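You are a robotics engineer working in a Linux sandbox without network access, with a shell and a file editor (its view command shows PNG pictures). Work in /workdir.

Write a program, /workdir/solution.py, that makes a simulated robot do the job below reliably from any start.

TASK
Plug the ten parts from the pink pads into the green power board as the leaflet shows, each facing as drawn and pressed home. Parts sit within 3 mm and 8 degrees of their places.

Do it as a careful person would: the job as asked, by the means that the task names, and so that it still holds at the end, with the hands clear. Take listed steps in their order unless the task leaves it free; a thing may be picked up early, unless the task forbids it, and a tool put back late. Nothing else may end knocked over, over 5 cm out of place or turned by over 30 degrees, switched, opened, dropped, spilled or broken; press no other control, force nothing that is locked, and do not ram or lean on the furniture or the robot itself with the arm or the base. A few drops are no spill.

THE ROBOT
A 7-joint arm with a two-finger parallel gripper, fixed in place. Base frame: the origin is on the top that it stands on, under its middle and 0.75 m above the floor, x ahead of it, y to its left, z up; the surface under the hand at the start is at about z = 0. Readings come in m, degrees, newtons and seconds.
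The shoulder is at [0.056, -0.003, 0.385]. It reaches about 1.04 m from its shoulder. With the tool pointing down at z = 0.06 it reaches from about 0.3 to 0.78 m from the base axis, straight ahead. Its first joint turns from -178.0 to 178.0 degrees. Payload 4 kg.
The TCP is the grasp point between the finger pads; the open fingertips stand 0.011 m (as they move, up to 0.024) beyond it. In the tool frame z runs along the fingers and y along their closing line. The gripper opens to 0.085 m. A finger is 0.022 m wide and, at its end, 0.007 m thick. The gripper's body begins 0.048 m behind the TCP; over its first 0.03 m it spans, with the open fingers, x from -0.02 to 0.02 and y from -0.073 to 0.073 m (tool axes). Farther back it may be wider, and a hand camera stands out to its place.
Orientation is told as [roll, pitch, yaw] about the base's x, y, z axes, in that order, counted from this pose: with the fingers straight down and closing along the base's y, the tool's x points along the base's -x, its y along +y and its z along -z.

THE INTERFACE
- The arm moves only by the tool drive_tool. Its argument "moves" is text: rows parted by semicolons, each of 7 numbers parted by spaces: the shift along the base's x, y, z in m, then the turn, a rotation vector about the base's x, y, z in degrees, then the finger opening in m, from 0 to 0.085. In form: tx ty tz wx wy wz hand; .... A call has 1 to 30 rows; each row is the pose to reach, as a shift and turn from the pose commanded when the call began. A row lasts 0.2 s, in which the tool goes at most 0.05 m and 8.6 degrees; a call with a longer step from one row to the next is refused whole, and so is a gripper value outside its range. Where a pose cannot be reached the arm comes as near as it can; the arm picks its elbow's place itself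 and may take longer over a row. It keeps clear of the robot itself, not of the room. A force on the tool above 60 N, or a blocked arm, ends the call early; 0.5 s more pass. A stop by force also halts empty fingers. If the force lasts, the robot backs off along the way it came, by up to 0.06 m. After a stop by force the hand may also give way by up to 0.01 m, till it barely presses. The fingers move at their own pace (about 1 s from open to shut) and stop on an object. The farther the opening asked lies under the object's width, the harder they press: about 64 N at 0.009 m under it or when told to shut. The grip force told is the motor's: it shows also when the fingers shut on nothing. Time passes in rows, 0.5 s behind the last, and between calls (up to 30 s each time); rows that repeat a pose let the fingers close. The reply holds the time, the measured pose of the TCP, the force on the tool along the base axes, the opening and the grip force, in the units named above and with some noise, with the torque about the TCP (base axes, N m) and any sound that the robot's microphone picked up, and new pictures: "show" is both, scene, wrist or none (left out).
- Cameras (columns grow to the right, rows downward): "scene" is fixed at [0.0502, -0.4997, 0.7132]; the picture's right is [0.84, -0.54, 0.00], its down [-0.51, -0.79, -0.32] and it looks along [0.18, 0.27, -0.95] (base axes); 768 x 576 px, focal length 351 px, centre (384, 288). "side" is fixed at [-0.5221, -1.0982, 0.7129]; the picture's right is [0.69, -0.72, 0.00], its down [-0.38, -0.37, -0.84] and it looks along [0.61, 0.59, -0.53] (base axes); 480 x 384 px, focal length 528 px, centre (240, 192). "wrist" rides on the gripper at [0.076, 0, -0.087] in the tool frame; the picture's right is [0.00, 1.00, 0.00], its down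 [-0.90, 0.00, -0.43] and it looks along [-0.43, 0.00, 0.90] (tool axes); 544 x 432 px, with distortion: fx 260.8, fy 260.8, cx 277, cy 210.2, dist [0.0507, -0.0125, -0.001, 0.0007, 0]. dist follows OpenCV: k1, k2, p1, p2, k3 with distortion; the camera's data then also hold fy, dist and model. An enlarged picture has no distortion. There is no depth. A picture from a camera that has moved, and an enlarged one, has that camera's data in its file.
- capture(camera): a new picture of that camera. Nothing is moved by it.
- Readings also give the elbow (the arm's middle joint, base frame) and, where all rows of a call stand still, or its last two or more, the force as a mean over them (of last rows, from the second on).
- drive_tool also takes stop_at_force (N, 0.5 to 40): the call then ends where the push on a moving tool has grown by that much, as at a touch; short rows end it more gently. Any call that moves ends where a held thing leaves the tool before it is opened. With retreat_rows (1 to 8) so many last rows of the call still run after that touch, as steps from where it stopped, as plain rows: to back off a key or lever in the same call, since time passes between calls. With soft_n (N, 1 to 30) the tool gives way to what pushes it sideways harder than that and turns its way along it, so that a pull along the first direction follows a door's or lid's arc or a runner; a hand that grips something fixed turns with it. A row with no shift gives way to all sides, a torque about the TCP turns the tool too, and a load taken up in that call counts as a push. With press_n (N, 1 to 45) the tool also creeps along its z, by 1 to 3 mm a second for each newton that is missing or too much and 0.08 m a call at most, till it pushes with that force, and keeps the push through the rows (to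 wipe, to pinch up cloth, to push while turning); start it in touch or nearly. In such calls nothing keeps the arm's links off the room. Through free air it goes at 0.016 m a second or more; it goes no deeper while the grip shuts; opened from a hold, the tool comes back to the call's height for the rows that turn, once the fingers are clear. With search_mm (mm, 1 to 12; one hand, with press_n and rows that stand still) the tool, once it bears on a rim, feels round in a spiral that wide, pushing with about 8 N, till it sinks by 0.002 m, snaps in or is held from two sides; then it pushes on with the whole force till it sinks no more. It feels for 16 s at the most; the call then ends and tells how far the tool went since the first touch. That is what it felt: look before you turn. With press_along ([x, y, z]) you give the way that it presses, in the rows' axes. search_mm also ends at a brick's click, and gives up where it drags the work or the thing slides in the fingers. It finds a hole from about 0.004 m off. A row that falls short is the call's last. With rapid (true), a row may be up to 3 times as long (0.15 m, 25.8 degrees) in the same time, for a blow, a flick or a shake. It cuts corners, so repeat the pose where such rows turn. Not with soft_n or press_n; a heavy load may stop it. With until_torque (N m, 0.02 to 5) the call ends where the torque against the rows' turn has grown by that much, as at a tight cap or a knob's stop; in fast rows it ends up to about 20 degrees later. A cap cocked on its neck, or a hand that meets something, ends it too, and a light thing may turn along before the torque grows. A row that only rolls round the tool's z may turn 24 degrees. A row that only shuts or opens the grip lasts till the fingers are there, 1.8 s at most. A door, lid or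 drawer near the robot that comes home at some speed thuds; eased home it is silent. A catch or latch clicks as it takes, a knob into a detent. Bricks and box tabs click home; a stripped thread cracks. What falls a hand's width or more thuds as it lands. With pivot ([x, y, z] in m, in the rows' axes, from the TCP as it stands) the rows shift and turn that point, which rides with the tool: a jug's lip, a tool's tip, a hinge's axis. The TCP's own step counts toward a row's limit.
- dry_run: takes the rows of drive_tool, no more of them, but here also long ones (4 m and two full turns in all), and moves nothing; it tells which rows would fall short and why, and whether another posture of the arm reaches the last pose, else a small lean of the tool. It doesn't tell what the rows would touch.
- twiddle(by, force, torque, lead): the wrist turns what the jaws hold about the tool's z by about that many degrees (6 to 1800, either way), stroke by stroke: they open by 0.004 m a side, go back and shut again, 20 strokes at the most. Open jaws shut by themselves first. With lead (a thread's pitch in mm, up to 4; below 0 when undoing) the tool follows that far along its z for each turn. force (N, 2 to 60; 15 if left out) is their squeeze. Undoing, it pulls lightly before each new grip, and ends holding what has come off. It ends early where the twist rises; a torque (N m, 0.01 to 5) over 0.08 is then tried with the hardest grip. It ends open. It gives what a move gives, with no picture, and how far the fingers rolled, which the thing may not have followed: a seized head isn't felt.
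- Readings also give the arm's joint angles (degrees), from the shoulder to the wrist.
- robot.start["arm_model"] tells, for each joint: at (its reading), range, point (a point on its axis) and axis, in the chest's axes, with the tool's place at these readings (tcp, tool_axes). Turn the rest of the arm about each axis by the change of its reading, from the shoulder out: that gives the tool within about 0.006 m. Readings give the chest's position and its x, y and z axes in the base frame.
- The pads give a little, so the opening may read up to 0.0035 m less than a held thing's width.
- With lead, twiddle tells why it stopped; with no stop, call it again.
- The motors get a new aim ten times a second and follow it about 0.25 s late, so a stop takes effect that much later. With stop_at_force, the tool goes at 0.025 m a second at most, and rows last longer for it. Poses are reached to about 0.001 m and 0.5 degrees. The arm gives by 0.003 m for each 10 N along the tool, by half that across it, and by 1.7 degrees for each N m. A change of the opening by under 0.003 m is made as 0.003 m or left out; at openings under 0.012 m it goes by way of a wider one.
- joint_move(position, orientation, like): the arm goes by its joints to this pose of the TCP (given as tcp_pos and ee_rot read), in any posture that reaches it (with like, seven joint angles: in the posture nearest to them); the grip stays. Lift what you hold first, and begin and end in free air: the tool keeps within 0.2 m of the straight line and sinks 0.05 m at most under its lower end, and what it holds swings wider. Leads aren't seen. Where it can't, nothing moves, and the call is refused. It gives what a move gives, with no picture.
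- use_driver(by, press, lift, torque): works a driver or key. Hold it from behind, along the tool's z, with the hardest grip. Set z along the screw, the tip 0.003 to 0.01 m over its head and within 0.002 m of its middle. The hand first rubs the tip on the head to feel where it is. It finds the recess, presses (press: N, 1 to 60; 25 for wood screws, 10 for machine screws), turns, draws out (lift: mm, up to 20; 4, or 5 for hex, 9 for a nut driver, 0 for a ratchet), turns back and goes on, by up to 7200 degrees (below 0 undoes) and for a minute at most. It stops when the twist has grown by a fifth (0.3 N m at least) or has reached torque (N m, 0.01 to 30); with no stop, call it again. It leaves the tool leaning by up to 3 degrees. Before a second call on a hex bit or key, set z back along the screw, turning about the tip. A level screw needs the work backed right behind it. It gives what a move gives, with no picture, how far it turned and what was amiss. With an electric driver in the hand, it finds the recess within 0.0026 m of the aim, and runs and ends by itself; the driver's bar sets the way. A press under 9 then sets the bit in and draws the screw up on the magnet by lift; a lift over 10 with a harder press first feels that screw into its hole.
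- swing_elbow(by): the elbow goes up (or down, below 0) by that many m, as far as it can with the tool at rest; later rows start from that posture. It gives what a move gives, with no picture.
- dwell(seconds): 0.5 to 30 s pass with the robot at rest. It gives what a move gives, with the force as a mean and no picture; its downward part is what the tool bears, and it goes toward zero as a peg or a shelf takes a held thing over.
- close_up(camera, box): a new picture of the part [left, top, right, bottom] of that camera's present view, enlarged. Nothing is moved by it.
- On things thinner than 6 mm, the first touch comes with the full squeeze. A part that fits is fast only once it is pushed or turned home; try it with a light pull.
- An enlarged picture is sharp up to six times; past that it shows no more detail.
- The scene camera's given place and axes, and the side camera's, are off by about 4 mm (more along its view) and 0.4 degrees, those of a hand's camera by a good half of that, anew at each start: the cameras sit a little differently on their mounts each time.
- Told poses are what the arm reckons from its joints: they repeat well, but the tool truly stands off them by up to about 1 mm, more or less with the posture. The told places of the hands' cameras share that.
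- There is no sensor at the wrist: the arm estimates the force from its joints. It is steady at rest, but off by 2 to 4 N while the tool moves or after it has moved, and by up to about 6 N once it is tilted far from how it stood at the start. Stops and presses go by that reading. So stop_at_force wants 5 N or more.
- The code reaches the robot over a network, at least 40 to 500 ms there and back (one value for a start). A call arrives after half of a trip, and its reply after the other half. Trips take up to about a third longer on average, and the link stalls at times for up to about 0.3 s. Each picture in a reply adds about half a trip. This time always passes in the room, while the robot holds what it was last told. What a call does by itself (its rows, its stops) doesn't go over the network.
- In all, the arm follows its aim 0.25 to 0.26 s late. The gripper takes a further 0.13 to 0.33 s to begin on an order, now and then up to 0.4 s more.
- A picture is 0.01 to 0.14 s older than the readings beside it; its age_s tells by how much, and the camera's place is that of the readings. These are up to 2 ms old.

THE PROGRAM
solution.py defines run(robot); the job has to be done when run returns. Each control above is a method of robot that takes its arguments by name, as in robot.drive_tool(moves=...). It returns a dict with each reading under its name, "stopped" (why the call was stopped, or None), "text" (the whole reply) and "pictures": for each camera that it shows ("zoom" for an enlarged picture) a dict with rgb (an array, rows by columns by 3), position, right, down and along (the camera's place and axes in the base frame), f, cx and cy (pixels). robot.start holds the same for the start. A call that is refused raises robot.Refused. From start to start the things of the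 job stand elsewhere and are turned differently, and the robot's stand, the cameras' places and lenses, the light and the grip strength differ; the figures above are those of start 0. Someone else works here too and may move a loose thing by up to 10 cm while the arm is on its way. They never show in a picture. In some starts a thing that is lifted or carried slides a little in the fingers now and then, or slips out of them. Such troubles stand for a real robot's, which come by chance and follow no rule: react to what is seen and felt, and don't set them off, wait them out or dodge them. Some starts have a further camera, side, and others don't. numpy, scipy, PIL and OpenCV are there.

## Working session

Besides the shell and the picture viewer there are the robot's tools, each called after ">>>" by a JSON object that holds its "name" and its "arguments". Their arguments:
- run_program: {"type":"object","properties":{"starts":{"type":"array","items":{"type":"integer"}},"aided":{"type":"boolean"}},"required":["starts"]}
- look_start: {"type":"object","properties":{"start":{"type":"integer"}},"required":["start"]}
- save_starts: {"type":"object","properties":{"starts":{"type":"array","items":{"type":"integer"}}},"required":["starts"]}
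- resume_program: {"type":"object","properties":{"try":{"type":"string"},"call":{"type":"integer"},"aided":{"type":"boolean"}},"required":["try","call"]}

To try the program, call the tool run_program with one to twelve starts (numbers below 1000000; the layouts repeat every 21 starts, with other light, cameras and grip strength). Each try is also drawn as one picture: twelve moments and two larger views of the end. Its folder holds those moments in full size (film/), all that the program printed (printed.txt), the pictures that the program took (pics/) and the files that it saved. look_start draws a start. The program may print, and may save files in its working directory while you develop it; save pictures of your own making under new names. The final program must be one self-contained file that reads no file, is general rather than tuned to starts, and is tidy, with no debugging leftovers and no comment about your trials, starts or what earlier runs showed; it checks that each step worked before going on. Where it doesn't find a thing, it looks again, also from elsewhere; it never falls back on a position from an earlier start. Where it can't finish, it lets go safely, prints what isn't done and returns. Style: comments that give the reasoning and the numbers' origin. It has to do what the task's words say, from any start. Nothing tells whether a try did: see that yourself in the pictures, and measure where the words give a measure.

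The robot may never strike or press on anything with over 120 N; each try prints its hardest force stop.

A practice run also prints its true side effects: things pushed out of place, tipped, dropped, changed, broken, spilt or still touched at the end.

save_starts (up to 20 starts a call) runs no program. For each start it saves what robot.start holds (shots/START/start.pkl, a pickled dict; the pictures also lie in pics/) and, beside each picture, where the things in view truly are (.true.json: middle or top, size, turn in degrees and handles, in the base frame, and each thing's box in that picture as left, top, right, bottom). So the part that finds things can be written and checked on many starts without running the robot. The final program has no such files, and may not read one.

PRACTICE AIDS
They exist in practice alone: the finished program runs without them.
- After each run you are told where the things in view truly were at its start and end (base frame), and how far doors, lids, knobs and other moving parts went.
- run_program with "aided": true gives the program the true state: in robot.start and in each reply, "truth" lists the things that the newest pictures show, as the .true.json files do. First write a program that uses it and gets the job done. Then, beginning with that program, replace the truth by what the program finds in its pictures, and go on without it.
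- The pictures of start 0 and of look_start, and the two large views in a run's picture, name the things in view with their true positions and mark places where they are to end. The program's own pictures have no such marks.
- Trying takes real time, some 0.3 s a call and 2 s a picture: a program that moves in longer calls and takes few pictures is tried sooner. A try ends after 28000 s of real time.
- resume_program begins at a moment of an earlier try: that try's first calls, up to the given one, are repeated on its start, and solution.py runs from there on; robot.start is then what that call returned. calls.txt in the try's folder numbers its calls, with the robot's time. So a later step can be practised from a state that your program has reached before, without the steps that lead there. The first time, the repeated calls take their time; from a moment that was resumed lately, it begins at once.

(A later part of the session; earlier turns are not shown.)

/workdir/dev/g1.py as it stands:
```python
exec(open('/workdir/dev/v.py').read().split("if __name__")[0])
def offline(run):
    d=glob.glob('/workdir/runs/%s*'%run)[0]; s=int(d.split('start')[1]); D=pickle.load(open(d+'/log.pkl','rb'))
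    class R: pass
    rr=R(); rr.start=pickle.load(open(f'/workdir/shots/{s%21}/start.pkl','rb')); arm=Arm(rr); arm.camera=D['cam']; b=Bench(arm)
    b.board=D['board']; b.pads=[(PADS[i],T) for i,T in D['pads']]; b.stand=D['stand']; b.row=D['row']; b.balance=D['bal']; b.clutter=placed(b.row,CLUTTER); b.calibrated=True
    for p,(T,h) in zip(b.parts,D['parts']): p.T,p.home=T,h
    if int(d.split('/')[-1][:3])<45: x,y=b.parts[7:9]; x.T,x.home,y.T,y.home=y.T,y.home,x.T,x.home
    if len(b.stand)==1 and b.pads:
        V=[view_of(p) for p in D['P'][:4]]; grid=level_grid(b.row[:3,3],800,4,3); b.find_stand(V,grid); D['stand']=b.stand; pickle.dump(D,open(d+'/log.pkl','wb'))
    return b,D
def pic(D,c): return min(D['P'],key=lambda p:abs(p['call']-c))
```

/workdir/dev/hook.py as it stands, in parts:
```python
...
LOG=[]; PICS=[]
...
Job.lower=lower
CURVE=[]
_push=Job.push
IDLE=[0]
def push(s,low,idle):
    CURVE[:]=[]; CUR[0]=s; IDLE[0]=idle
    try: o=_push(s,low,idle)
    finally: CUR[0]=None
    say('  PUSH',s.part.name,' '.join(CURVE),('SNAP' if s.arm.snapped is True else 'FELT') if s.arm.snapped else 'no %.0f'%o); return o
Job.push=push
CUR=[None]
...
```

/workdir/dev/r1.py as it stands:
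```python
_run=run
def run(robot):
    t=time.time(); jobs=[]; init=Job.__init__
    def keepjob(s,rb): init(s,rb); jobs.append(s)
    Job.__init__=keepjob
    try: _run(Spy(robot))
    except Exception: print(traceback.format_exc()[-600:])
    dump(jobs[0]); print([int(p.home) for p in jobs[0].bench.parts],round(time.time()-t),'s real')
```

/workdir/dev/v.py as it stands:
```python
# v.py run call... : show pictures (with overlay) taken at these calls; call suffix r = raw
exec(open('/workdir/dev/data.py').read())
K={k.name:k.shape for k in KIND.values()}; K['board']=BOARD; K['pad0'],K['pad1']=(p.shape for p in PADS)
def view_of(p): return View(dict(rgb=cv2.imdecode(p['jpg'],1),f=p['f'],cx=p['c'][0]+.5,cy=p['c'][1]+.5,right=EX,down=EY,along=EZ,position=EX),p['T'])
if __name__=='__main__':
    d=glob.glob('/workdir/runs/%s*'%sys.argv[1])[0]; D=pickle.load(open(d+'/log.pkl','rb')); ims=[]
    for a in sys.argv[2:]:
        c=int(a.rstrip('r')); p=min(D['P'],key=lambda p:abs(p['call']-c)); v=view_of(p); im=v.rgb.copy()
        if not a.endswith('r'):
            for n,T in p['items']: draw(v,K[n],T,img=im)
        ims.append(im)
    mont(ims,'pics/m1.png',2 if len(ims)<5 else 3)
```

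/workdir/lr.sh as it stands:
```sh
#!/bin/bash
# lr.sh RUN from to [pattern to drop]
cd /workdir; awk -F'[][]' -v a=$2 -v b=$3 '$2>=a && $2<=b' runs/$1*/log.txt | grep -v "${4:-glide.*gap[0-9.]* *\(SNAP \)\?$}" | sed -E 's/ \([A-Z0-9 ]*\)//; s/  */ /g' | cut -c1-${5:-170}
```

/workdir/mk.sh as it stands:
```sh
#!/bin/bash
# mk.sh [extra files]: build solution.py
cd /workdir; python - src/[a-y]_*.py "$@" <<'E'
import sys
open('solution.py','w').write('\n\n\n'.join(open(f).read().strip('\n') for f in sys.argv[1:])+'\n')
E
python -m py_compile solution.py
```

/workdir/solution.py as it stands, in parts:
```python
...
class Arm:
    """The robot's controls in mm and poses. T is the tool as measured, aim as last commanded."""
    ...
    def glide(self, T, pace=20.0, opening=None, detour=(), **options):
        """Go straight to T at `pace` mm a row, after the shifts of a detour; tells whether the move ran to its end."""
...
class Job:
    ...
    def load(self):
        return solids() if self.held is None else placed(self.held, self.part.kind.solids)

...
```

```bash
cd /workdir && python - <<'E'
s=open('dev/hook.py').read()
s=s.replace("('SNAP' if s.arm.snapped is True else 'FELT')","('SNAP' if HEARD[0] else 'FELT')").replace("CURVE[:]=[]; CUR[0]=s;","CURVE[:]=[]; HEARD[0]=False; CUR[0]=s;")
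s=s.replace("CURVE=[]\n","CURVE=[]; HEARD=[False]\ndef _note(s,o,rep):\n    if any(l.startswith('heard') and ('snap' in l or 'click' in l) for l in rep['text'].splitlines()): HEARD[0]=True\n_wrap(Arm,'note',_note)\n")
open('dev/hook.py','w').write(s)
E
./mk.sh dev/hook.py dev/r1.py && python - <<'E'
import pickle,numpy as np
exec(open('/workdir/solution.py').read())
class R:
    start=pickle.load(open('/workdir/shots/3/start.pkl','rb'))
    class Refused(Exception): pass
    def drive_tool(s,**k): return s.start
a=Arm(R()); a.snapped=np.bool_(False); a.glide(a.T,1); print(LOG,HEARD)
E
cat lu.sh
```

```text
['[0]    glide z319.6 aim319.6 xy [0.0,0.0] F [0.0,0.0,-0.0] gap85.3  '] [False]
#!/bin/bash
# lu.sh RUN... : unusual lines only
cd /workdir; for r in "$@"; do for d in runs/$r*; do echo "== $d $(tail -1 $d/calls.txt | cut -c1-20)"; grep -E "!!|NOROOM|STUCK|False|missing \['|PUSH.* no |TWO|SEAT|shove|DRAG|DROP|press done|REFUSED drive" $d/log.txt | grep -v "PLAN controller.*TWO>0" | sed -E 's/ \([A-Z0-9 ]*\)//; s/ tip .*//; s/  */ /g; s/(PUSH [a-z]* ?[a-z]*).* ([-0-9.]+@[0-9]+ [-0-9.]+@[-0-9]+ no)/\1 \2/' | cut -c1-110; done; done
```

>>> {"name": "run_program", "arguments": {"starts": [344,345,346,347,348,349,350,351,352,353]}}

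```text
start 344: the program ran to its end; ended at 1474 s after 877 calls; force stops 0; side effects: none; picture: runs/059_start344/film.png
truly, at the start (base frame, m): power board middle [0.028, -0.424, 0.016], turned -96.0 degrees; controller module middle [0.115, -0.17, 0.018], turned -91.0 degrees; display module middle [0.11, -0.245, 0.018], turned -1.0 degrees; driver module middle [0.061, -0.16, 0.022], turned -1.0 degrees; driver module middle [0.036, -0.265, 0.014], turned -44.0 degrees; radio module middle [0.006, -0.201, 0.03], turned -91.0 degrees; relay middle [0.02, -0.577, 0.014], turned 20.0 degrees; relay middle [0.108, -0.688, 0.025], turned -1.0 degrees; red blade fuse middle [0.054, -0.687, 0.02], turned -91.0 degrees; blue blade fuse middle [0.022, -0.61, 0.008], turned 173.0 degrees; terminal plug middle [0.027, -0.688, 0.013], turned -45.0 degrees; relay pad middle [0.059, -0.645, 0.009], turned -91.0 degrees; pliers middle [0.208, -0.583, 0.008], turned -73.0 degrees; lamp circuit board middle [0.225, -0.42, 0.011], turned -99.0 degrees; module pad middle [0.063, -0.202, 0.011], turned -91.0 degrees; solder reel middle [0.215, -0.325, 0.011], turned -90.0 degrees
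truly, at the end (base frame, m): power board middle [0.028, -0.425, 0.016], turned -96.0 degrees; controller module middle [0.065, -0.366, 0.032], turned -96.0 degrees; display module middle [0.007, -0.36, 0.032], turned -96.0 degrees; driver module middle [0.001, -0.414, 0.035], turned -96.0 degrees; driver module middle [0.061, -0.42, 0.035], turned -96.0 degrees; radio module middle [0.067, -0.463, 0.044], turned -96.0 degrees; relay middle [0.027, -0.459, 0.039], turned -96.0 degrees; relay middle [-0.015, -0.454, 0.039], turned -96.0 degrees; red blade fuse middle [0.061, -0.507, 0.034], turned -96.0 degrees; blue blade fuse middle [0.024, -0.503, 0.034], turned 84.0 degrees; terminal plug middle [-0.02, -0.498, 0.035], turned -96.0 degrees; relay pad middle [0.059, -0.645, 0.009], turned -90.0 degrees; lamp circuit board middle [0.225, -0.42, 0.011], turned -99.0 degrees; pliers middle [0.208, -0.583, 0.008], turned -73.0 degrees; solder reel middle [0.215, -0.325, 0.011], turned -90.0 degrees; module pad middle [0.062, -0.202, 0.011], turned -91.0 degrees
truly, parts that move: brass wool slides from 0 (shut) to 12 (open) mm: -0 at the start, -0 to -0 on the way, -0 at the end; rover switch turns from -10 (shut) to 10 (open) degrees: -10 at the start, -10 to -10 on the way, -10 at the end; caster ball turns from 0 (shut) to 360 (open) degrees: 0 at the start, 0 to 0 on the way, 0 at the end
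the driver (DRIVE A) is not where it was; looking again
the part slipped out of the fingers; looking again
All ten parts are plugged in.
[1, 1, 1, 1, 1, 1, 1, 1, 1, 1] 2091 s real

start 345: the program ran to its end; ended at 1440 s after 995 calls; force stops 0; side effects: none; picture: runs/059_start345/film.png
truly, at the start (base frame, m): power board middle [0.066, -0.431, 0.016], turned -92.0 degrees; controller module middle [0.088, -0.17, 0.018], turned -85.0 degrees; display module middle [0.113, -0.275, 0.012], turned 127.0 degrees; driver module middle [0.033, -0.165, 0.022], turned 5.0 degrees; driver module middle [0.035, -0.25, 0.022], turned -85.0 degrees; radio module middle [-0.018, -0.213, 0.03], turned -85.0 degrees; relay middle [0.068, -0.601, 0.014], turned 0.0 degrees; relay middle [0.095, -0.687, 0.025], turned 0.0 degrees; red blade fuse middle [0.041, -0.687, 0.02], turned -90.0 degrees; blue blade fuse middle [0.105, -0.572, 0.008], turned 24.0 degrees; terminal plug middle [-0.014, -0.597, 0.013], turned 144.0 degrees; relay pad middle [0.045, -0.645, 0.009], turned -90.0 degrees; pliers middle [0.208, -0.583, 0.008], turned -73.0 degrees; lamp circuit board middle [0.225, -0.42, 0.011], turned -99.0 degrees; module pad middle [0.039, -0.207, 0.011], turned -85.0 degrees; solder reel middle [0.215, -0.325, 0.011], turned -90.0 degrees
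truly, at the end (base frame, m): power board middle [0.066, -0.431, 0.016], turned -92.0 degrees; controller module middle [0.098, -0.37, 0.032], turned -92.0 degrees; display module middle [0.04, -0.369, 0.032], turned -92.0 degrees; driver module middle [0.038, -0.423, 0.035], turned -92.0 degrees; driver module middle [0.098, -0.425, 0.035], turned -92.0 degrees; radio module middle [0.107, -0.467, 0.044], turned -92.0 degrees; relay middle [0.025, -0.464, 0.039], turned -93.0 degrees; relay middle [0.066, -0.465, 0.039], turned -92.0 degrees; red blade fuse middle [0.105, -0.511, 0.034], turned 88.0 degrees; blue blade fuse middle [0.067, -0.51, 0.034], turned 88.0 degrees; terminal plug middle [0.023, -0.508, 0.035], turned -92.0 degrees; pin header offcut middle [0.176, -0.361, 0.001], turned -110.0 degrees; module pad middle [0.039, -0.207, 0.011], turned -84.0 degrees; lamp circuit board middle [0.225, -0.42, 0.011], turned -99.0 degrees; solder reel middle [0.215, -0.325, 0.011], turned -90.0 degrees; relay pad middle [0.045, -0.645, 0.009], turned -90.0 degrees
truly, parts that move: brass wool slides from 0 (shut) to 12 (open) mm: -0 at the start, -0 to -0 on the way, -0 at the end; caster ball turns from 0 (shut) to 360 (open) degrees: 0 at the start, 0 to 0 on the way, 0 at the end
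the part slipped out of the fingers; looking again
the pins of the terminal plug (POWER) do not find their holes; looking again
All ten parts are plugged in.
[1, 1, 1, 1, 1, 1, 1, 1, 1, 1] 2092 s real

start 346: the program ran to its end; ended at 1253 s after 678 calls; force stops 0; side effects: none; picture: runs/059_start346/film.png
truly, at the start (base frame, m): power board middle [0.067, -0.421, 0.016], turned -84.0 degrees; controller module middle [0.086, -0.176, 0.018], turned -92.0 degrees; display module middle [0.08, -0.251, 0.018], turned -2.0 degrees; driver module middle [0.033, -0.165, 0.022], turned -2.0 degrees; driver module middle [0.024, -0.248, 0.022], turned -92.0 degrees; radio module middle [-0.023, -0.205, 0.03], turned -92.0 degrees; relay middle [0.021, -0.647, 0.014], turned 147.0 degrees; relay middle [0.102, -0.684, 0.025], turned -4.0 degrees; red blade fuse middle [0.048, -0.68, 0.02], turned -94.0 degrees; blue blade fuse middle [-0.031, -0.682, 0.007], turned -92.0 degrees; terminal plug middle [0.034, -0.567, 0.013], turned -167.0 degrees; fume extractor switch middle [0.52, -0.495, 0.149], turned to -10.0 degrees (shut -10.0, open 10.0); brass wool middle [0.33, -0.39, 0.022], slid to -0.0 (shut 0.0, open 0.012); brass tip cleaner middle [0.33, -0.39, 0.015], turned -90.0 degrees; pin header offcut middle [0.29, -0.464, 0.001], turned 10.0 degrees; lamp circuit board middle [0.225, -0.42, 0.011], turned -99.0 degrees
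truly, at the end (base frame, m): power board middle [0.067, -0.422, 0.016], turned -84.0 degrees; controller module middle [0.09, -0.356, 0.032], turned -84.0 degrees; display module middle [0.032, -0.364, 0.032], turned -84.0 degrees; driver module middle [0.039, -0.417, 0.035], turned -84.0 degrees; driver module middle [0.098, -0.411, 0.035], turned -84.0 degrees; radio module middle [0.113, -0.451, 0.044], turned -84.0 degrees; relay middle [0.073, -0.455, 0.039], turned -83.0 degrees; relay middle [0.031, -0.46, 0.039], turned -84.0 degrees; red blade fuse middle [0.118, -0.495, 0.034], turned -84.0 degrees; blue blade fuse middle [0.08, -0.499, 0.034], turned 97.0 degrees; terminal plug middle [0.036, -0.504, 0.035], turned -84.0 degrees; pin header offcut middle [0.176, -0.361, 0.001], turned -110.0 degrees; lamp circuit board middle [0.225, -0.42, 0.011], turned -99.0 degrees; solder reel middle [0.215, -0.325, 0.011], turned -90.0 degrees; brass wool middle [0.33, -0.39, 0.022], slid to -0.0 (shut 0.0, open 0.012); brass tip cleaner middle [0.33, -0.39, 0.015], turned -90.0 degrees
truly, parts that move: fume extractor switch turns from -10 (shut) to 10 (open) degrees: -10 at the start, -10 to -10 on the way, -10 at the end; brass wool slides from 0 (shut) to 12 (open) mm: -0 at the start, -0 to -0 on the way, -0 at the end
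All ten parts are plugged in.
[1, 1, 1, 1, 1, 1, 1, 1, 1, 1] 1696 s real

start 347: the program ran to its end; ended at 1162 s after 764 calls; force stops 0; side effects: none; picture: runs/059_start347/film.png
truly, at the start (base frame, m): power board middle [0.062, -0.439, 0.016], turned -94.0 degrees; controller module middle [0.093, -0.178, 0.018], turned -97.0 degrees; display module middle [0.08, -0.252, 0.018], turned -7.0 degrees; driver module middle [0.04, -0.163, 0.022], turned -7.0 degrees; driver module middle [0.025, -0.246, 0.022], turned -97.0 degrees; radio module middle [-0.019, -0.198, 0.03], turned -97.0 degrees; relay middle [0.121, -0.601, 0.014], turned -99.0 degrees; relay middle [0.095, -0.687, 0.025], turned 0.0 degrees; red blade fuse middle [0.041, -0.687, 0.02], turned -90.0 degrees; blue blade fuse middle [-0.024, -0.661, 0.008], turned 1.0 degrees; terminal plug middle [-0.002, -0.696, 0.013], turned 40.0 degrees; pin header offcut middle [0.176, -0.361, 0.001], turned -110.0 degrees; lamp circuit board middle [0.225, -0.42, 0.011], turned -99.0 degrees; relay pad middle [0.045, -0.645, 0.009], turned -90.0 degrees; pliers middle [0.208, -0.583, 0.008], turned -73.0 degrees; solder reel middle [0.215, -0.325, 0.011], turned -90.0 degrees
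truly, at the end (base frame, m): power board middle [0.062, -0.44, 0.016], turned -94.0 degrees; controller module middle [0.097, -0.38, 0.032], turned -94.0 degrees; display module middle [0.039, -0.376, 0.032], turned -94.0 degrees; driver module middle [0.035, -0.43, 0.035], turned -95.0 degrees; driver module middle [0.095, -0.435, 0.035], turned -94.0 degrees; radio module middle [0.102, -0.477, 0.044], turned -95.0 degrees; relay middle [0.02, -0.471, 0.039], turned -95.0 degrees; relay middle [0.062, -0.474, 0.039], turned -95.0 degrees; red blade fuse middle [0.098, -0.521, 0.034], turned 85.0 degrees; blue blade fuse middle [0.06, -0.518, 0.034], turned 86.0 degrees; terminal plug middle [0.016, -0.515, 0.035], turned -95.0 degrees; relay pad middle [0.045, -0.645, 0.009], turned -90.0 degrees; pliers middle [0.208, -0.583, 0.008], turned -73.0 degrees; lamp circuit board middle [0.225, -0.42, 0.011], turned -99.0 degrees; pin header offcut middle [0.176, -0.361, 0.001], turned -110.0 degrees; solder reel middle [0.215, -0.325, 0.011], turned -90.0 degrees
truly, parts that move: brass wool slides from 0 (shut) to 12 (open) mm: -0 at the start, -0 to -0 on the way, -0 at the end; rover switch turns from -10 (shut) to 10 (open) degrees: -10 at the start, -10 to -10 on the way, -10 at the end
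All ten parts are plugged in.
[1, 1, 1, 1, 1, 1, 1, 1, 1, 1] 1710 s real

start 348: the program ran to its end; ended at 1227 s after 754 calls; force stops 0; side effects: none; picture: runs/059_start348/film.png
truly, at the start (base frame, m): power board middle [0.064, -0.42, 0.016], turned -86.0 degrees; controller module middle [0.076, -0.172, 0.018], turned -85.0 degrees; display module middle [0.079, -0.246, 0.018], turned 5.0 degrees; driver module middle [0.021, -0.168, 0.022], turned 5.0 degrees; driver module middle [0.023, -0.252, 0.022], turned -85.0 degrees; radio module middle [-0.029, -0.215, 0.03], turned -85.0 degrees; relay middle [-0.018, -0.577, 0.014], turned 73.0 degrees; relay middle [0.107, -0.687, 0.025], turned 1.0 degrees; red blade fuse middle [0.053, -0.688, 0.02], turned -89.0 degrees; blue blade fuse middle [0.026, -0.686, 0.008], turned -155.0 degrees; terminal plug middle [0.096, -0.558, 0.008], turned 161.0 degrees; relay pad middle [0.056, -0.646, 0.009], turned -89.0 degrees; module pad middle [0.027, -0.209, 0.011], turned -85.0 degrees; lamp circuit board middle [0.225, -0.42, 0.011], turned -99.0 degrees; solder reel middle [0.215, -0.325, 0.011], turned -90.0 degrees; pliers middle [0.208, -0.583, 0.008], turned -73.0 degrees
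truly, at the end (base frame, m): power board middle [0.064, -0.421, 0.016], turned -86.0 degrees; controller module middle [0.09, -0.356, 0.032], turned -86.0 degrees; display module middle [0.032, -0.361, 0.032], turned -86.0 degrees; driver module middle [0.096, -0.411, 0.035], turned -85.0 degrees; driver module middle [0.036, -0.415, 0.035], turned -85.0 degrees; radio module middle [0.11, -0.452, 0.044], turned -85.0 degrees; relay middle [0.027, -0.458, 0.039], turned -86.0 degrees; relay middle [0.069, -0.455, 0.039], turned -86.0 degrees; red blade fuse middle [0.112, -0.496, 0.034], turned -86.0 degrees; blue blade fuse middle [0.074, -0.499, 0.034], turned -86.0 degrees; terminal plug middle [0.031, -0.502, 0.035], turned -86.0 degrees; lamp circuit board middle [0.225, -0.42, 0.011], turned -99.0 degrees; pin header offcut middle [0.176, -0.361, 0.001], turned -110.0 degrees; solder reel middle [0.215, -0.325, 0.011], turned -90.0 degrees; pin header offcut middle [0.273, -0.481, 0.001], turned -60.0 degrees; brass wool middle [0.33, -0.39, 0.022], slid to -0.0 (shut 0.0, open 0.012)
truly, parts that move: brass wool slides from 0 (shut) to 12 (open) mm: -0 at the start, -0 to -0 on the way, -0 at the end; rover switch turns from -10 (shut) to 10 (open) degrees: -10 at the start, -10 to -10 on the way, -10 at the end; caster ball turns from 0 (shut) to 360 (open) degrees: 0 at the start, 0 to 0 on the way, 0 at the end
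the part slipped out of the fingers; looking again
All ten parts are plugged in.
[1, 1, 1, 1, 1, 1, 1, 1, 1, 1] 1746 s real

start 349: the program ran to its end; ended at 1664 s after 834 calls; force stops 0; side effects: none; picture: runs/059_start349/film.png
truly, at the start (base frame, m): power board middle [0.062, -0.433, 0.016], turned -86.0 degrees; controller module middle [0.081, -0.184, 0.018], turned -85.0 degrees; display module middle [0.084, -0.259, 0.018], turned 5.0 degrees; driver module middle [0.027, -0.179, 0.022], turned 5.0 degrees; driver module middle [0.028, -0.264, 0.022], turned -85.0 degrees; radio module middle [-0.024, -0.226, 0.03], turned -85.0 degrees; relay middle [0.129, -0.64, 0.013], turned 142.0 degrees; relay middle [0.095, -0.687, 0.025], turned 0.0 degrees; red blade fuse middle [0.041, -0.687, 0.02], turned -90.0 degrees; blue blade fuse middle [0.003, -0.723, 0.007], turned -3.0 degrees; terminal plug middle [0.129, -0.727, 0.008], turned 8.0 degrees; relay pad middle [0.045, -0.645, 0.009], turned -90.0 degrees; module pad middle [0.032, -0.221, 0.011], turned -85.0 degrees; pliers middle [0.208, -0.583, 0.008], turned -73.0 degrees; lamp circuit board middle [0.225, -0.42, 0.011], turned -99.0 degrees; solder reel middle [0.215, -0.325, 0.011], turned -90.0 degrees
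truly, at the end (base frame, m): power board middle [0.063, -0.433, 0.016], turned -85.0 degrees; controller module middle [0.088, -0.369, 0.032], turned -86.0 degrees; display module middle [0.03, -0.374, 0.032], turned -85.0 degrees; driver module middle [0.034, -0.428, 0.035], turned -86.0 degrees; driver module middle [0.094, -0.423, 0.035], turned -85.0 degrees; radio module middle [0.108, -0.464, 0.044], turned -86.0 degrees; relay middle [0.067, -0.467, 0.04], turned -86.0 degrees; relay middle [0.026, -0.471, 0.039], turned -86.0 degrees; red blade fuse middle [0.111, -0.508, 0.034], turned -85.0 degrees; blue blade fuse middle [0.073, -0.511, 0.034], turned 95.0 degrees; terminal plug middle [0.029, -0.515, 0.035], turned 95.0 degrees; pin header offcut middle [0.176, -0.361, 0.001], turned -110.0 degrees; lamp circuit board middle [0.225, -0.42, 0.011], turned -99.0 degrees; pliers middle [0.208, -0.583, 0.008], turned -73.0 degrees; solder reel middle [0.215, -0.325, 0.011], turned -90.0 degrees; relay pad middle [0.045, -0.645, 0.009], turned -90.0 degrees
truly, parts that move: brass wool slides from 0 (shut) to 12 (open) mm: -0 at the start, -0 to -0 on the way, -0 at the end; rover switch turns from -10 (shut) to 10 (open) degrees: -10 at the start, -10 to -10 on the way, -10 at the end
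the part slipped out of the fingers; looking again
the part slipped out of the fingers; looking again
All ten parts are plugged in.
[1, 1, 1, 1, 1, 1, 1, 1, 1, 1] 2175 s real

start 350: the program ran to its end; ended at 1372 s after 755 calls; force stops 0; side effects: none; picture: runs/059_start350/film.png
truly, at the start (base frame, m): power board middle [0.043, -0.432, 0.016], turned -94.0 degrees; controller module middle [0.074, -0.175, 0.018], turned -87.0 degrees; display module middle [0.073, -0.25, 0.018], turned 3.0 degrees; driver module middle [0.019, -0.168, 0.022], turned 3.0 degrees; driver module middle [0.017, -0.253, 0.022], turned -87.0 degrees; radio module middle [-0.033, -0.213, 0.03], turned -87.0 degrees; relay middle [0.126, -0.631, 0.014], turned -69.0 degrees; relay middle [0.093, -0.685, 0.025], turned -2.0 degrees; red blade fuse middle [0.039, -0.683, 0.02], turned -92.0 degrees; blue blade fuse middle [0.121, -0.72, 0.008], turned -4.0 degrees; terminal plug middle [0.058, -0.721, 0.011], turned 24.0 degrees; module pad middle [0.023, -0.21, 0.011], turned -87.0 degrees; relay pad middle [0.045, -0.641, 0.009], turned -92.0 degrees
truly, at the end (base frame, m): power board middle [0.043, -0.433, 0.016], turned -94.0 degrees; controller module middle [0.078, -0.372, 0.032], turned -94.0 degrees; display module middle [0.02, -0.369, 0.032], turned -94.0 degrees; driver module middle [0.076, -0.427, 0.035], turned -94.0 degrees; driver module middle [0.016, -0.423, 0.035], turned -94.0 degrees; radio module middle [0.083, -0.47, 0.044], turned -94.0 degrees; relay middle [0.043, -0.467, 0.039], turned -94.0 degrees; relay middle [0.001, -0.464, 0.039], turned -94.0 degrees; red blade fuse middle [0.08, -0.514, 0.034], turned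 86.0 degrees; blue blade fuse middle [0.042, -0.511, 0.034], turned -94.0 degrees; terminal plug middle [-0.002, -0.508, 0.035], turned -94.0 degrees; pin header offcut middle [0.176, -0.361, 0.001], turned -110.0 degrees; relay pad middle [0.045, -0.642, 0.009], turned -92.0 degrees; module pad middle [0.024, -0.21, 0.011], turned -87.0 degrees; lamp circuit board middle [0.225, -0.42, 0.011], turned -99.0 degrees; solder reel middle [0.215, -0.325, 0.011], turned -90.0 degrees
truly, parts that move: brass wool slides from 0 (shut) to 12 (open) mm: -0 at the start, -0 to -0 on the way, -0 at the end; rover switch turns from -10 (shut) to 10 (open) degrees: -10 at the start, -10 to -10 on the way, -10 at the end
All ten parts are plugged in.
[1, 1, 1, 1, 1, 1, 1, 1, 1, 1] 1873 s real

start 351: the program ran to its end; ended at 1217 s after 731 calls; force stops 0; side effects: none; picture: runs/059_start351/film.png
truly, at the start (base frame, m): power board middle [0.05, -0.43, 0.016], turned -90.0 degrees; controller module middle [0.076, -0.168, 0.018], turned -84.0 degrees; display module middle [0.117, -0.259, 0.01], turned -48.0 degrees; driver module middle [0.022, -0.165, 0.022], turned 6.0 degrees; driver module middle [0.025, -0.249, 0.022], turned -84.0 degrees; radio module middle [-0.029, -0.212, 0.03], turned -84.0 degrees; relay middle [0.074, -0.56, 0.01], turned 175.0 degrees; relay middle [0.095, -0.687, 0.025], turned 0.0 degrees; red blade fuse middle [0.041, -0.687, 0.02], turned -90.0 degrees; blue blade fuse middle [-0.02, -0.667, 0.008], turned 149.0 degrees; terminal plug middle [0.035, -0.729, 0.01], turned 90.0 degrees; pliers middle [0.208, -0.583, 0.008], turned -73.0 degrees; lamp circuit board middle [0.225, -0.42, 0.011],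 turned -99.0 degrees; pin header offcut middle [0.273, -0.481, 0.001], turned -60.0 degrees; pin header offcut middle [0.29, -0.464, 0.001], turned 10.0 degrees; pin header offcut middle [0.176, -0.361, 0.001], turned -110.0 degrees
truly, at the end (base frame, m): power board middle [0.05, -0.431, 0.016], turned -90.0 degrees; controller module middle [0.08, -0.368, 0.032], turned -90.0 degrees; display module middle [0.022, -0.369, 0.032], turned -90.0 degrees; driver module middle [0.022, -0.423, 0.035], turned -90.0 degrees; driver module middle [0.082, -0.423, 0.035], turned -90.0 degrees; radio module middle [0.093, -0.465, 0.044], turned -90.0 degrees; relay middle [0.01, -0.465, 0.039], turned -90.0 degrees; relay middle [0.052, -0.465, 0.039], turned -90.0 degrees; red blade fuse middle [0.092, -0.509, 0.034], turned 90.0 degrees; blue blade fuse middle [0.054, -0.509, 0.034], turned 90.0 degrees; terminal plug middle [0.01, -0.509, 0.035], turned -90.0 degrees; pin header offcut middle [0.176, -0.361, 0.001], turned -110.0 degrees; lamp circuit board middle [0.225, -0.42, 0.011], turned -99.0 degrees; solder reel middle [0.215, -0.325, 0.011], turned -90.0 degrees; module pad middle [0.027, -0.207, 0.011], turned -84.0 degrees; relay pad middle [0.045, -0.644, 0.009], turned -90.0 degrees
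truly, parts that move: brass wool slides from 0 (shut) to 12 (open) mm: -0 at the start, -0 to -0 on the way, -0 at the end
the display (DISPLAY) is not where it was; looking again
All ten parts are plugged in.
[1, 1, 1, 1, 1, 1, 1, 1, 1, 1] 1756 s real

start 352: the program ran to its end; ended at 1815 s after 875 calls; force stops 0; side effects: none; picture: runs/059_start352/film.png
truly, at the start (base frame, m): power board middle [0.032, -0.463, 0.016], turned -7.0 degrees; controller module middle [0.072, -0.202, 0.018], turned -86.0 degrees; display module middle [0.073, -0.277, 0.018], turned 4.0 degrees; driver module middle [0.018, -0.196, 0.022], turned 4.0 degrees; driver module middle [0.017, -0.281, 0.022], turned -86.0 degrees; radio module middle [-0.034, -0.242, 0.03], turned -86.0 degrees; relay middle [0.086, -0.733, 0.011], turned 115.0 degrees; relay middle [0.095, -0.687, 0.025], turned 0.0 degrees; red blade fuse middle [0.041, -0.687, 0.02], turned -90.0 degrees; blue blade fuse middle [0.13, -0.647, 0.006], turned -2.0 degrees; terminal plug middle [0.019, -0.634, 0.013], turned 27.0 degrees; lamp circuit board middle [0.225, -0.42, 0.011], turned -99.0 degrees; pliers middle [0.208, -0.583, 0.008], turned -73.0 degrees; pin header offcut middle [0.176, -0.361, 0.001], turned -110.0 degrees; pin header offcut middle [0.273, -0.481, 0.001], turned -60.0 degrees; pin header offcut middle [0.29, -0.464, 0.001], turned 10.0 degrees
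truly, at the end (base frame, m): power board middle [0.027, -0.407, 0.016], turned -8.0 degrees; controller module middle [-0.031, -0.369, 0.032], turned -7.0 degrees; display module middle [-0.038, -0.427, 0.032], turned -8.0 degrees; driver module middle [0.016, -0.434, 0.035], turned -7.0 degrees; driver module middle [0.024, -0.375, 0.035], turned -8.0 degrees; radio module middle [0.066, -0.37, 0.044], turned -7.0 degrees; relay middle [0.061, -0.41, 0.039], turned -8.0 degrees; relay middle [0.056, -0.452, 0.039], turned -8.0 degrees; red blade fuse middle [0.11, -0.376, 0.034], turned 172.0 degrees; blue blade fuse middle [0.105, -0.414, 0.034], turned -7.0 degrees; terminal plug middle [0.1, -0.457, 0.035], turned -8.0 degrees; lamp circuit board middle [0.225, -0.42, 0.011], turned -99.0 degrees; solder reel middle [0.215, -0.325, 0.011], turned -90.0 degrees; pliers middle [0.208, -0.583, 0.008], turned -73.0 degrees; pin header offcut middle [0.273, -0.481, 0.001], turned -60.0 degrees; pin header offcut middle [0.29, -0.464, 0.001], turned 10.0 degrees
truly, parts that move: brass wool slides from 0 (shut) to 12 (open) mm: -0 at the start, -0 to -0 on the way, -0 at the end
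the part slipped out of the fingers; looking again
the relay (RELAY 1) is no longer in the fingers; looking again
All ten parts are plugged in.
[1, 1, 1, 1, 1, 1, 1, 1, 1, 1] 2365 s real

start 353: the program ran to its end; ended at 1188 s after 765 calls; force stops 0; side effects: none; picture: runs/059_start353/film.png
truly, at the start (base frame, m): power board middle [0.043, -0.429, 0.016], turned -94.0 degrees; controller module middle [0.089, -0.182, 0.018], turned -99.0 degrees; display module middle [0.08, -0.288, 0.012], turned 137.0 degrees; driver module middle [0.037, -0.165, 0.022], turned -9.0 degrees; driver module middle [0.018, -0.247, 0.022], turned -99.0 degrees; radio module middle [-0.024, -0.198, 0.03], turned -99.0 degrees; relay middle [0.141, -0.594, 0.008], turned -176.0 degrees; relay middle [0.095, -0.687, 0.025], turned 0.0 degrees; red blade fuse middle [0.041, -0.687, 0.02], turned -90.0 degrees; blue blade fuse middle [-0.022, -0.568, 0.007], turned 102.0 degrees; terminal plug middle [0.138, -0.637, 0.007], turned 26.0 degrees; lamp circuit board middle [0.225, -0.42, 0.011], turned -99.0 degrees; brass wool middle [0.33, -0.39, 0.022], slid to -0.0 (shut 0.0, open 0.012); solder reel middle [0.215, -0.325, 0.011], turned -90.0 degrees; brass tip cleaner middle [0.33, -0.39, 0.015], turned -90.0 degrees; pin header offcut middle [0.29, -0.464, 0.001], turned 10.0 degrees
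truly, at the end (base frame, m): power board middle [0.043, -0.429, 0.016], turned -94.0 degrees; controller module middle [0.077, -0.369, 0.032], turned -93.0 degrees; display module middle [0.019, -0.366, 0.032], turned -93.0 degrees; driver module middle [0.015, -0.42, 0.035], turned -94.0 degrees; driver module middle [0.075, -0.424, 0.035], turned -94.0 degrees; radio module middle [0.083, -0.466, 0.044], turned -94.0 degrees; relay middle [0.043, -0.463, 0.039], turned -94.0 degrees; relay middle [0.001, -0.461, 0.039], turned -94.0 degrees; red blade fuse middle [0.08, -0.51, 0.034], turned 86.0 degrees; blue blade fuse middle [0.042, -0.508, 0.034], turned 86.0 degrees; terminal plug middle [-0.002, -0.505, 0.035], turned -94.0 degrees; pin header offcut middle [0.176, -0.361, 0.001], turned -110.0 degrees; lamp circuit board middle [0.225, -0.42, 0.011], turned -99.0 degrees; solder reel middle [0.215, -0.325, 0.011], turned -90.0 degrees; pin header offcut middle [0.273, -0.481, 0.001], turned -60.0 degrees; brass wool middle [0.33, -0.39, 0.022], slid to -0.0 (shut 0.0, open 0.012)
truly, parts that move: brass wool slides from 0 (shut) to 12 (open) mm: -0 at the start, -0 to -0 on the way, -0 at the end
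the part slipped out of the fingers; looking again
All ten parts are plugged in.
[1, 1, 1, 1, 1, 1, 1, 1, 1, 1] 1735 s real
```

```bash
cd /workdir && ./lu.sh 059_start349 059_start352 059_start345 059_start344 059_start351; grep -c FELT runs/059*/log.txt | tr '\n' ' '; ./lr.sh 059_start349 690 840 | grep -v "board \[-\?0\.[0-9],"
```

```text
== runs/059_start349 833 1663.3 s close_u
[55] !! note Slipped the part slipped out of the fingers
[55] !! travel Slipped the part slipped out of the fingers
[55] !! put_down Slipped the part slipped out of the fingers
[80] spot missing ['controller']
[342] PLAN relay at [125.2,-648.1,14.0] tilt100 TWO>90 18s w32.0 bite6.1 ax2 lean 13/6 camup
[400] PUSH relay  8.7@13 8.6@1 no 13
[410] PUSH relay  8.4@11 8.6@2 no 11
[549] PLAN blue fuse at [4.1,-721.5,6.2] tilt107 TWO>86 11s w19.1 bite4.1 ax0 lean 23/44 camdn
[587] PLAN blue fuse at [-8.7,-271.8,7.9] tilt86 TWO>86 10s w19.1 bite3.6 ax0 lean 1/1 camdn
[620] PLAN blue fuse at [70.3,-650.6,7.9] tilt86 SEAT 8s w19.1 bite2.7 ax0 lean 46/40 camup
[729] PLAN terminal plug at [130.2,-724.1,8.4] tilt97 TWO>90 11s w20.8 bite6.3 ax0 lean 18/25 camdn
[746] !! note Slipped the part slipped out of the fingers
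[746] !! travel Slipped the part slipped out of the fingers
[746] !! put_down Slipped the part slipped out of the fingers
== runs/059_start352 875 1814.5 s close_u
[95] !! watch Moved the board is not where it was
[95] !! watch_board Moved the board is not where it was
[95] !! insert Moved the board is not where it was
[248] !! note Slipped the part slipped out of the fingers
[248] !! glide Slipped the part slipped out of the fingers
[248] !! insert Slipped the part slipped out of the fingers
[276] spot missing ['driver']
[286] PLAN driver at [33.1,-435.8,37.1] tilt128 TWO>104 29s w15.6 bite10.2 ax1 lean 13/11 camdn
[318] PLAN driver at [-31.8,-288.1,16.9] tilt104 TWO>0 19s w15.6 bite6.0 ax1 lean 44/60 camup
[433] PLAN NOROOM relay [79.2,-736.6,9.5] 1s
[442] shove done
[458] PLAN relay at [57.0,-748.1,7.5] tilt90 TWO>90 33s w32.0 bite5.4 ax2 lean 36/55 camup
[478] !! watch_part Slipped the relay is no longer in the fingers
[478] !! put_down Slipped the relay is no longer in the fingers
[481] !! watch_part Slipped the relay is no longer in the fingers
[481] !! put_down Slipped the relay is no longer in the fingers
[485] !! watch_part Slipped the relay is no longer in the fingers
[485] !! put_down Slipped the relay is no longer in the fingers
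[492] !! watch_part Slipped the relay is no longer in the fingers
[492] !! put_down Slipped the relay is no longer in the fingers
[677] PLAN blue fuse at [130.6,-643.6,5.8] tilt87 TWO>86 9s w18.8 bite4.0 ax2 lean 3/25 camdn
[710] PLAN blue fuse at [70.1,-650.6,7.9] tilt86 SEAT 5s w19.1 bite2.7 ax0 lean 46/40 camup
[791] PLAN terminal plug at [17.2,-630.4,12.5] tilt90 TWO>90 8s w22.0 bite6.6 ax2 lean 0/0 camdn
== runs/059_start345 995 1439.5 s close_u
[125] PUSH controller (0.7,-0.1)6.2@2 5.4@6 5.3@12 5.2@16 5.2@22 [1/5.2] 5.1@29 [1/5.1] 4.3@33 [1/4.9] 3.0@34 
[145] press done
[175] PUSH display  5.5@17 6.2@2 no 17
[186] PUSH display  5.5@17 6.3@3 no 17
[379] !! note Slipped the part slipped out of the fingers
[379] !! glide Slipped the part slipped out of the fingers
[379] !! insert Slipped the part slipped out of the fingers
[406] spot missing ['relay']
[417] PLAN relay at [77.6,-460.1,29.5] tilt90 TWO>90 24s w21.7 bite4.6 ax0 lean 5/5 camup
[515] PLAN relay at [67.2,-592.8,13.5] tilt90 TWO>90 12s w32.0 bite6.1 ax2 lean 4/4 camdn
[635] PUSH red fuse (0.4,0.1)6.9@2 6.0@5 5.8@10 5.8@14 5.8@17 5.8@23 [0/5.8] 6.3@3 no 23
[668] PLAN blue fuse at [103.0,-568.9,7.9] tilt86 TWO>86 9s w19.1 bite3.3 ax0 lean 1/1 camdn
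[699] PLAN blue fuse at [69.0,-648.6,7.9] tilt86 SEAT 7s w19.1 bite2.7 ax0 lean 46/40 camup
[813] PUSH terminal plug 8.2@12 8.3@0 no 12
[824] PUSH terminal plug 7.7@12 7.8@1 no 12
[834] PUSH terminal plug 7.9@12 8.0@1 no 12
[845] PUSH terminal plug 7.8@12 7.8@0 no 12
[855] PUSH terminal plug 8.1@12 8.2@0 no 12
[867] PUSH terminal plug 7.8@12 7.9@1 no 12
[878] PUSH terminal plug 7.7@12 7.8@0 no 12
[894] PUSH terminal plug 8.2@12 8.2@1 no 12
[897] !! insert Mishap the pins of the terminal plug do not find their holes
== runs/059_start344 877 1474.4 s close_u
[171] PLAN driver at [39.2,-261.9,14.4] tilt101 TWO>0 23s w11.0 bite4.5 ax0 lean 51/50 camdn
[176] !! pick Mishap the driver is not where it was
[210] PLAN driver at [17.4,-240.4,14.4] tilt101 TWO>0 22s w11.0 bite4.5 ax0 lean 51/50 camdn
[313] !! note Slipped the part slipped out of the fingers
[313] !! travel Slipped the part slipped out of the fingers
[313] !! insert Slipped the part slipped out of the fingers
[344] PLAN driver at [78.1,-190.3,20.9] tilt180 TWO>180 44s w15.6 bite8.1 ax1 lean 15/15 camdn
[385] PLAN driver at [108.9,-646.2,20.9] tilt180 TWO>101 18s w20.4 bite7.2 ax0 lean 50/29 camdn
[507] PLAN relay at [17.0,-570.1,13.5] tilt90 TWO>90 26s w21.7 bite9.3 ax0 lean 1/1 camdn
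[688] PLAN blue fuse at [20.9,-612.2,7.9] tilt86 TWO>86 8s w19.1 bite3.4 ax0 lean 1/1 camup
[712] PLAN blue fuse at [0.7,-599.4,7.9] tilt86 SEAT 7s w19.1 bite2.7 ax0 lean 46/40 camup
[793] PLAN terminal plug at [29.0,-684.3,12.5] tilt90 TWO>90 9s w20.8 bite6.9 ax0 lean 15/15 camdn
== runs/059_start351 731 1217.2 s close_u
[121] !! pick Mishap the display is not where it was
[157] inspect display False -0.51/0.09 [-113.7,-93.0,11.5]
[298] PUSH driver  5.8@12 6.2@2 no 12
[417] PLAN relay at [73.6,-568.0,10.9] tilt98 TWO>90 12s w21.7 bite8.8 ax0 lean 3/5 camdn
[536] PLAN blue fuse at [-21.0,-669.6,7.9] tilt86 SEAT 10s w19.1 bite2.7 ax0 lean 41/45 camup
[625] PLAN terminal plug at [31.0,-729.2,9.5] tilt90 TWO>90 15s w22.0 bite6.6 ax2 lean 41/30 camup
[693] PUSH terminal plug 6.6@14 6.5@1 no 14
runs/059_start344/log.txt:0 runs/059_start345/log.txt:0 runs/059_start346/log.txt:0 runs/059_start347/log.txt:0 runs/059_start348/log.txt:0 runs/059_start349/log.txt:1 runs/059_start350/log.txt:0 runs/059_start351/log.txt:0 runs/059_start352/log.txt:0 runs/059_start353/log.txt:0 [690] held [-0.0,0.4,0.1] [0.3,0.3,0.4] 0.79 grip 18.7 57N
[693] held [-0.0,0.4,0.1] [0.3,0.3,0.4] 0.75 grip 18.7 57N
[717] PUSH blue fuse (0.7,0.1)6.9@-1 5.9@3 5.6@5 5.6@12 5.5@16 5.5@20 5.5@25 [1/5.5] 5.4@29 [1/5.4] 5.4@34 [1/5.4] (0.6,-0.2)-1.5@28 (0.6,-0.2)-1.5@0 SNAP
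[718] grip 25.1 -> 25.6 0N F [0.3,-1.3,-1.0]
[720] insert done
[722] shows_home blue fuse True 0.80 [0.2,0.1,-0.1,0.3,0.4,-0.0]
[728] inspect terminal plug True 0.70/0.84 [130.2,-724.1,9.2]
[729] pad 0.79 [-0.2,0.5,-0.1]
[729] PLAN terminal plug at [130.2,-724.1,8.4] tilt97 TWO>90 11s w20.8 bite6.3 ax0 lean 18/25 camdn tip [0.0,1.0,11.9]
[730] grip 26.8 -> 25.6 0N F [0.9,-2.5,-2.3]
[740] grip 0.0 -> 20.9 57N F [1.4,-1.7,-1.8]
[741] held [-0.6,0.3,-1.0] [-0.3,0.2,-0.3] 0.71 grip 20.9 57N
[743] draw_out done
[743] pick done
[746] !! note Slipped the part slipped out of the fingers
[746] !! travel Slipped the part slipped out of the fingers
[746] !! put_down Slipped the part slipped out of the fingers
[750] recovered
[763] board [63.4,-434.4,22.0] -85.5
[773] spot missing []
[778] inspect terminal plug True 0.59/0.80 [5.3,-630.0,14.1]
[779] pad 0.73 [0.3,0.2,-0.9]
[779] PLAN terminal plug at [5.3,-630.0,13.7] tilt23 dir 1s w20.8 bite9.7 ax0 lean 13/10 camup tip [0.0,1.4,4.6]
[780] grip 26.8 -> 26.6 0N F [0.9,0.2,0.4]
[789] grip 0.0 -> 20.9 57N F [2.3,0.6,-1.1]
[790] held [0.5,-0.4,0.2] [-0.2,-0.3,-0.0] 0.48 grip 20.9 57N
[792] draw_out done
[792] pick done
[793] held [0.5,-0.3,0.3] [-0.2,0.5,0.0] 0.57 grip 20.9 57N
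[797] held [0.5,-0.4,0.3] [-0.2,0.9,-0.0] 0.55 grip 20.9 56N
[800] held [0.5,-0.4,0.3] [-0.3,-0.6,0.1] 0.55 grip 20.9 56N
[812] PUSH terminal plug (0.6,-0.0)7.5@-0 6.1@4 5.7@7 4.4@9 3.8@12 0.3@11 0.2@15 0.2@19 0.1@25 [1/0.1] (1.4,0.1)0.1@-0 FELT
[813] grip 26.8 -> 26.6 0N F [2.2,-0.9,-1.4]
[815] insert done
[817] shows_home terminal plug True 0.57 [0.1,-0.1,0.2,-0.9,0.6,0.1]
[828] board [63.8,-434.2,22.0] -85.5
[833] shows_home controller True 0.58 [-0.0,-0.1,0.1,1.3,0.0,-0.3]
[833] shows_home display True 0.65 [0.1,-0.1,-0.2,1.0,-0.2,0.0]
[833] shows_home driver True 0.56 [0.0,-0.2,0.2,0.2,2.1,-0.1]
[833] shows_home driver True 0.61 [0.2,-0.2,0.3,-1.0,-0.1,0.0]
[833] shows_home radio True 0.68 [0.4,-0.8,-0.0,-0.2,-0.3,-0.4]
[833] shows_home relay True 0.64 [0.0,-0.1,0.0,0.3,0.6,-0.1]
[833] shows_home relay True 0.68 [-0.1,-0.2,-0.1,-0.7,0.2,-0.3]
[833] shows_home red fuse True 0.58 [0.2,-0.1,0.2,0.2,-0.9,-0.2]
[833] shows_home blue fuse True 0.61 [0.2,-0.2,0.2,-0.8,-0.0,-0.1]
[833] shows_home terminal plug True 0.65 [0.1,-0.2,0.1,-0.5,-0.8,0.1]
[833] recovered
```

```bash
cd /workdir && python - <<'E'
exec(open('dev/g1.py').read())
b,D=offline('059_start349')
print([(p['call'],p['tag']) for p in D['P'] if 770<p['call']])
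E
python dev/v.py 059_start349 775r 778r 783r 790r 797r 817r 831r 833r
```

```text
[(773, 'insp'), (775, 'insp'), (778, 'insp'), (779, ''), (783, ''), (790, 'held'), (793, 'held'), (796, 'board'), (797, 'held'), (799, 'board'), (800, 'held'), (811, 'held'), (816, 'board'), (817, 'home'), (820, ''), (822, ''), (825, ''), (828, ''), (830, ''), (833, 'home')]
```

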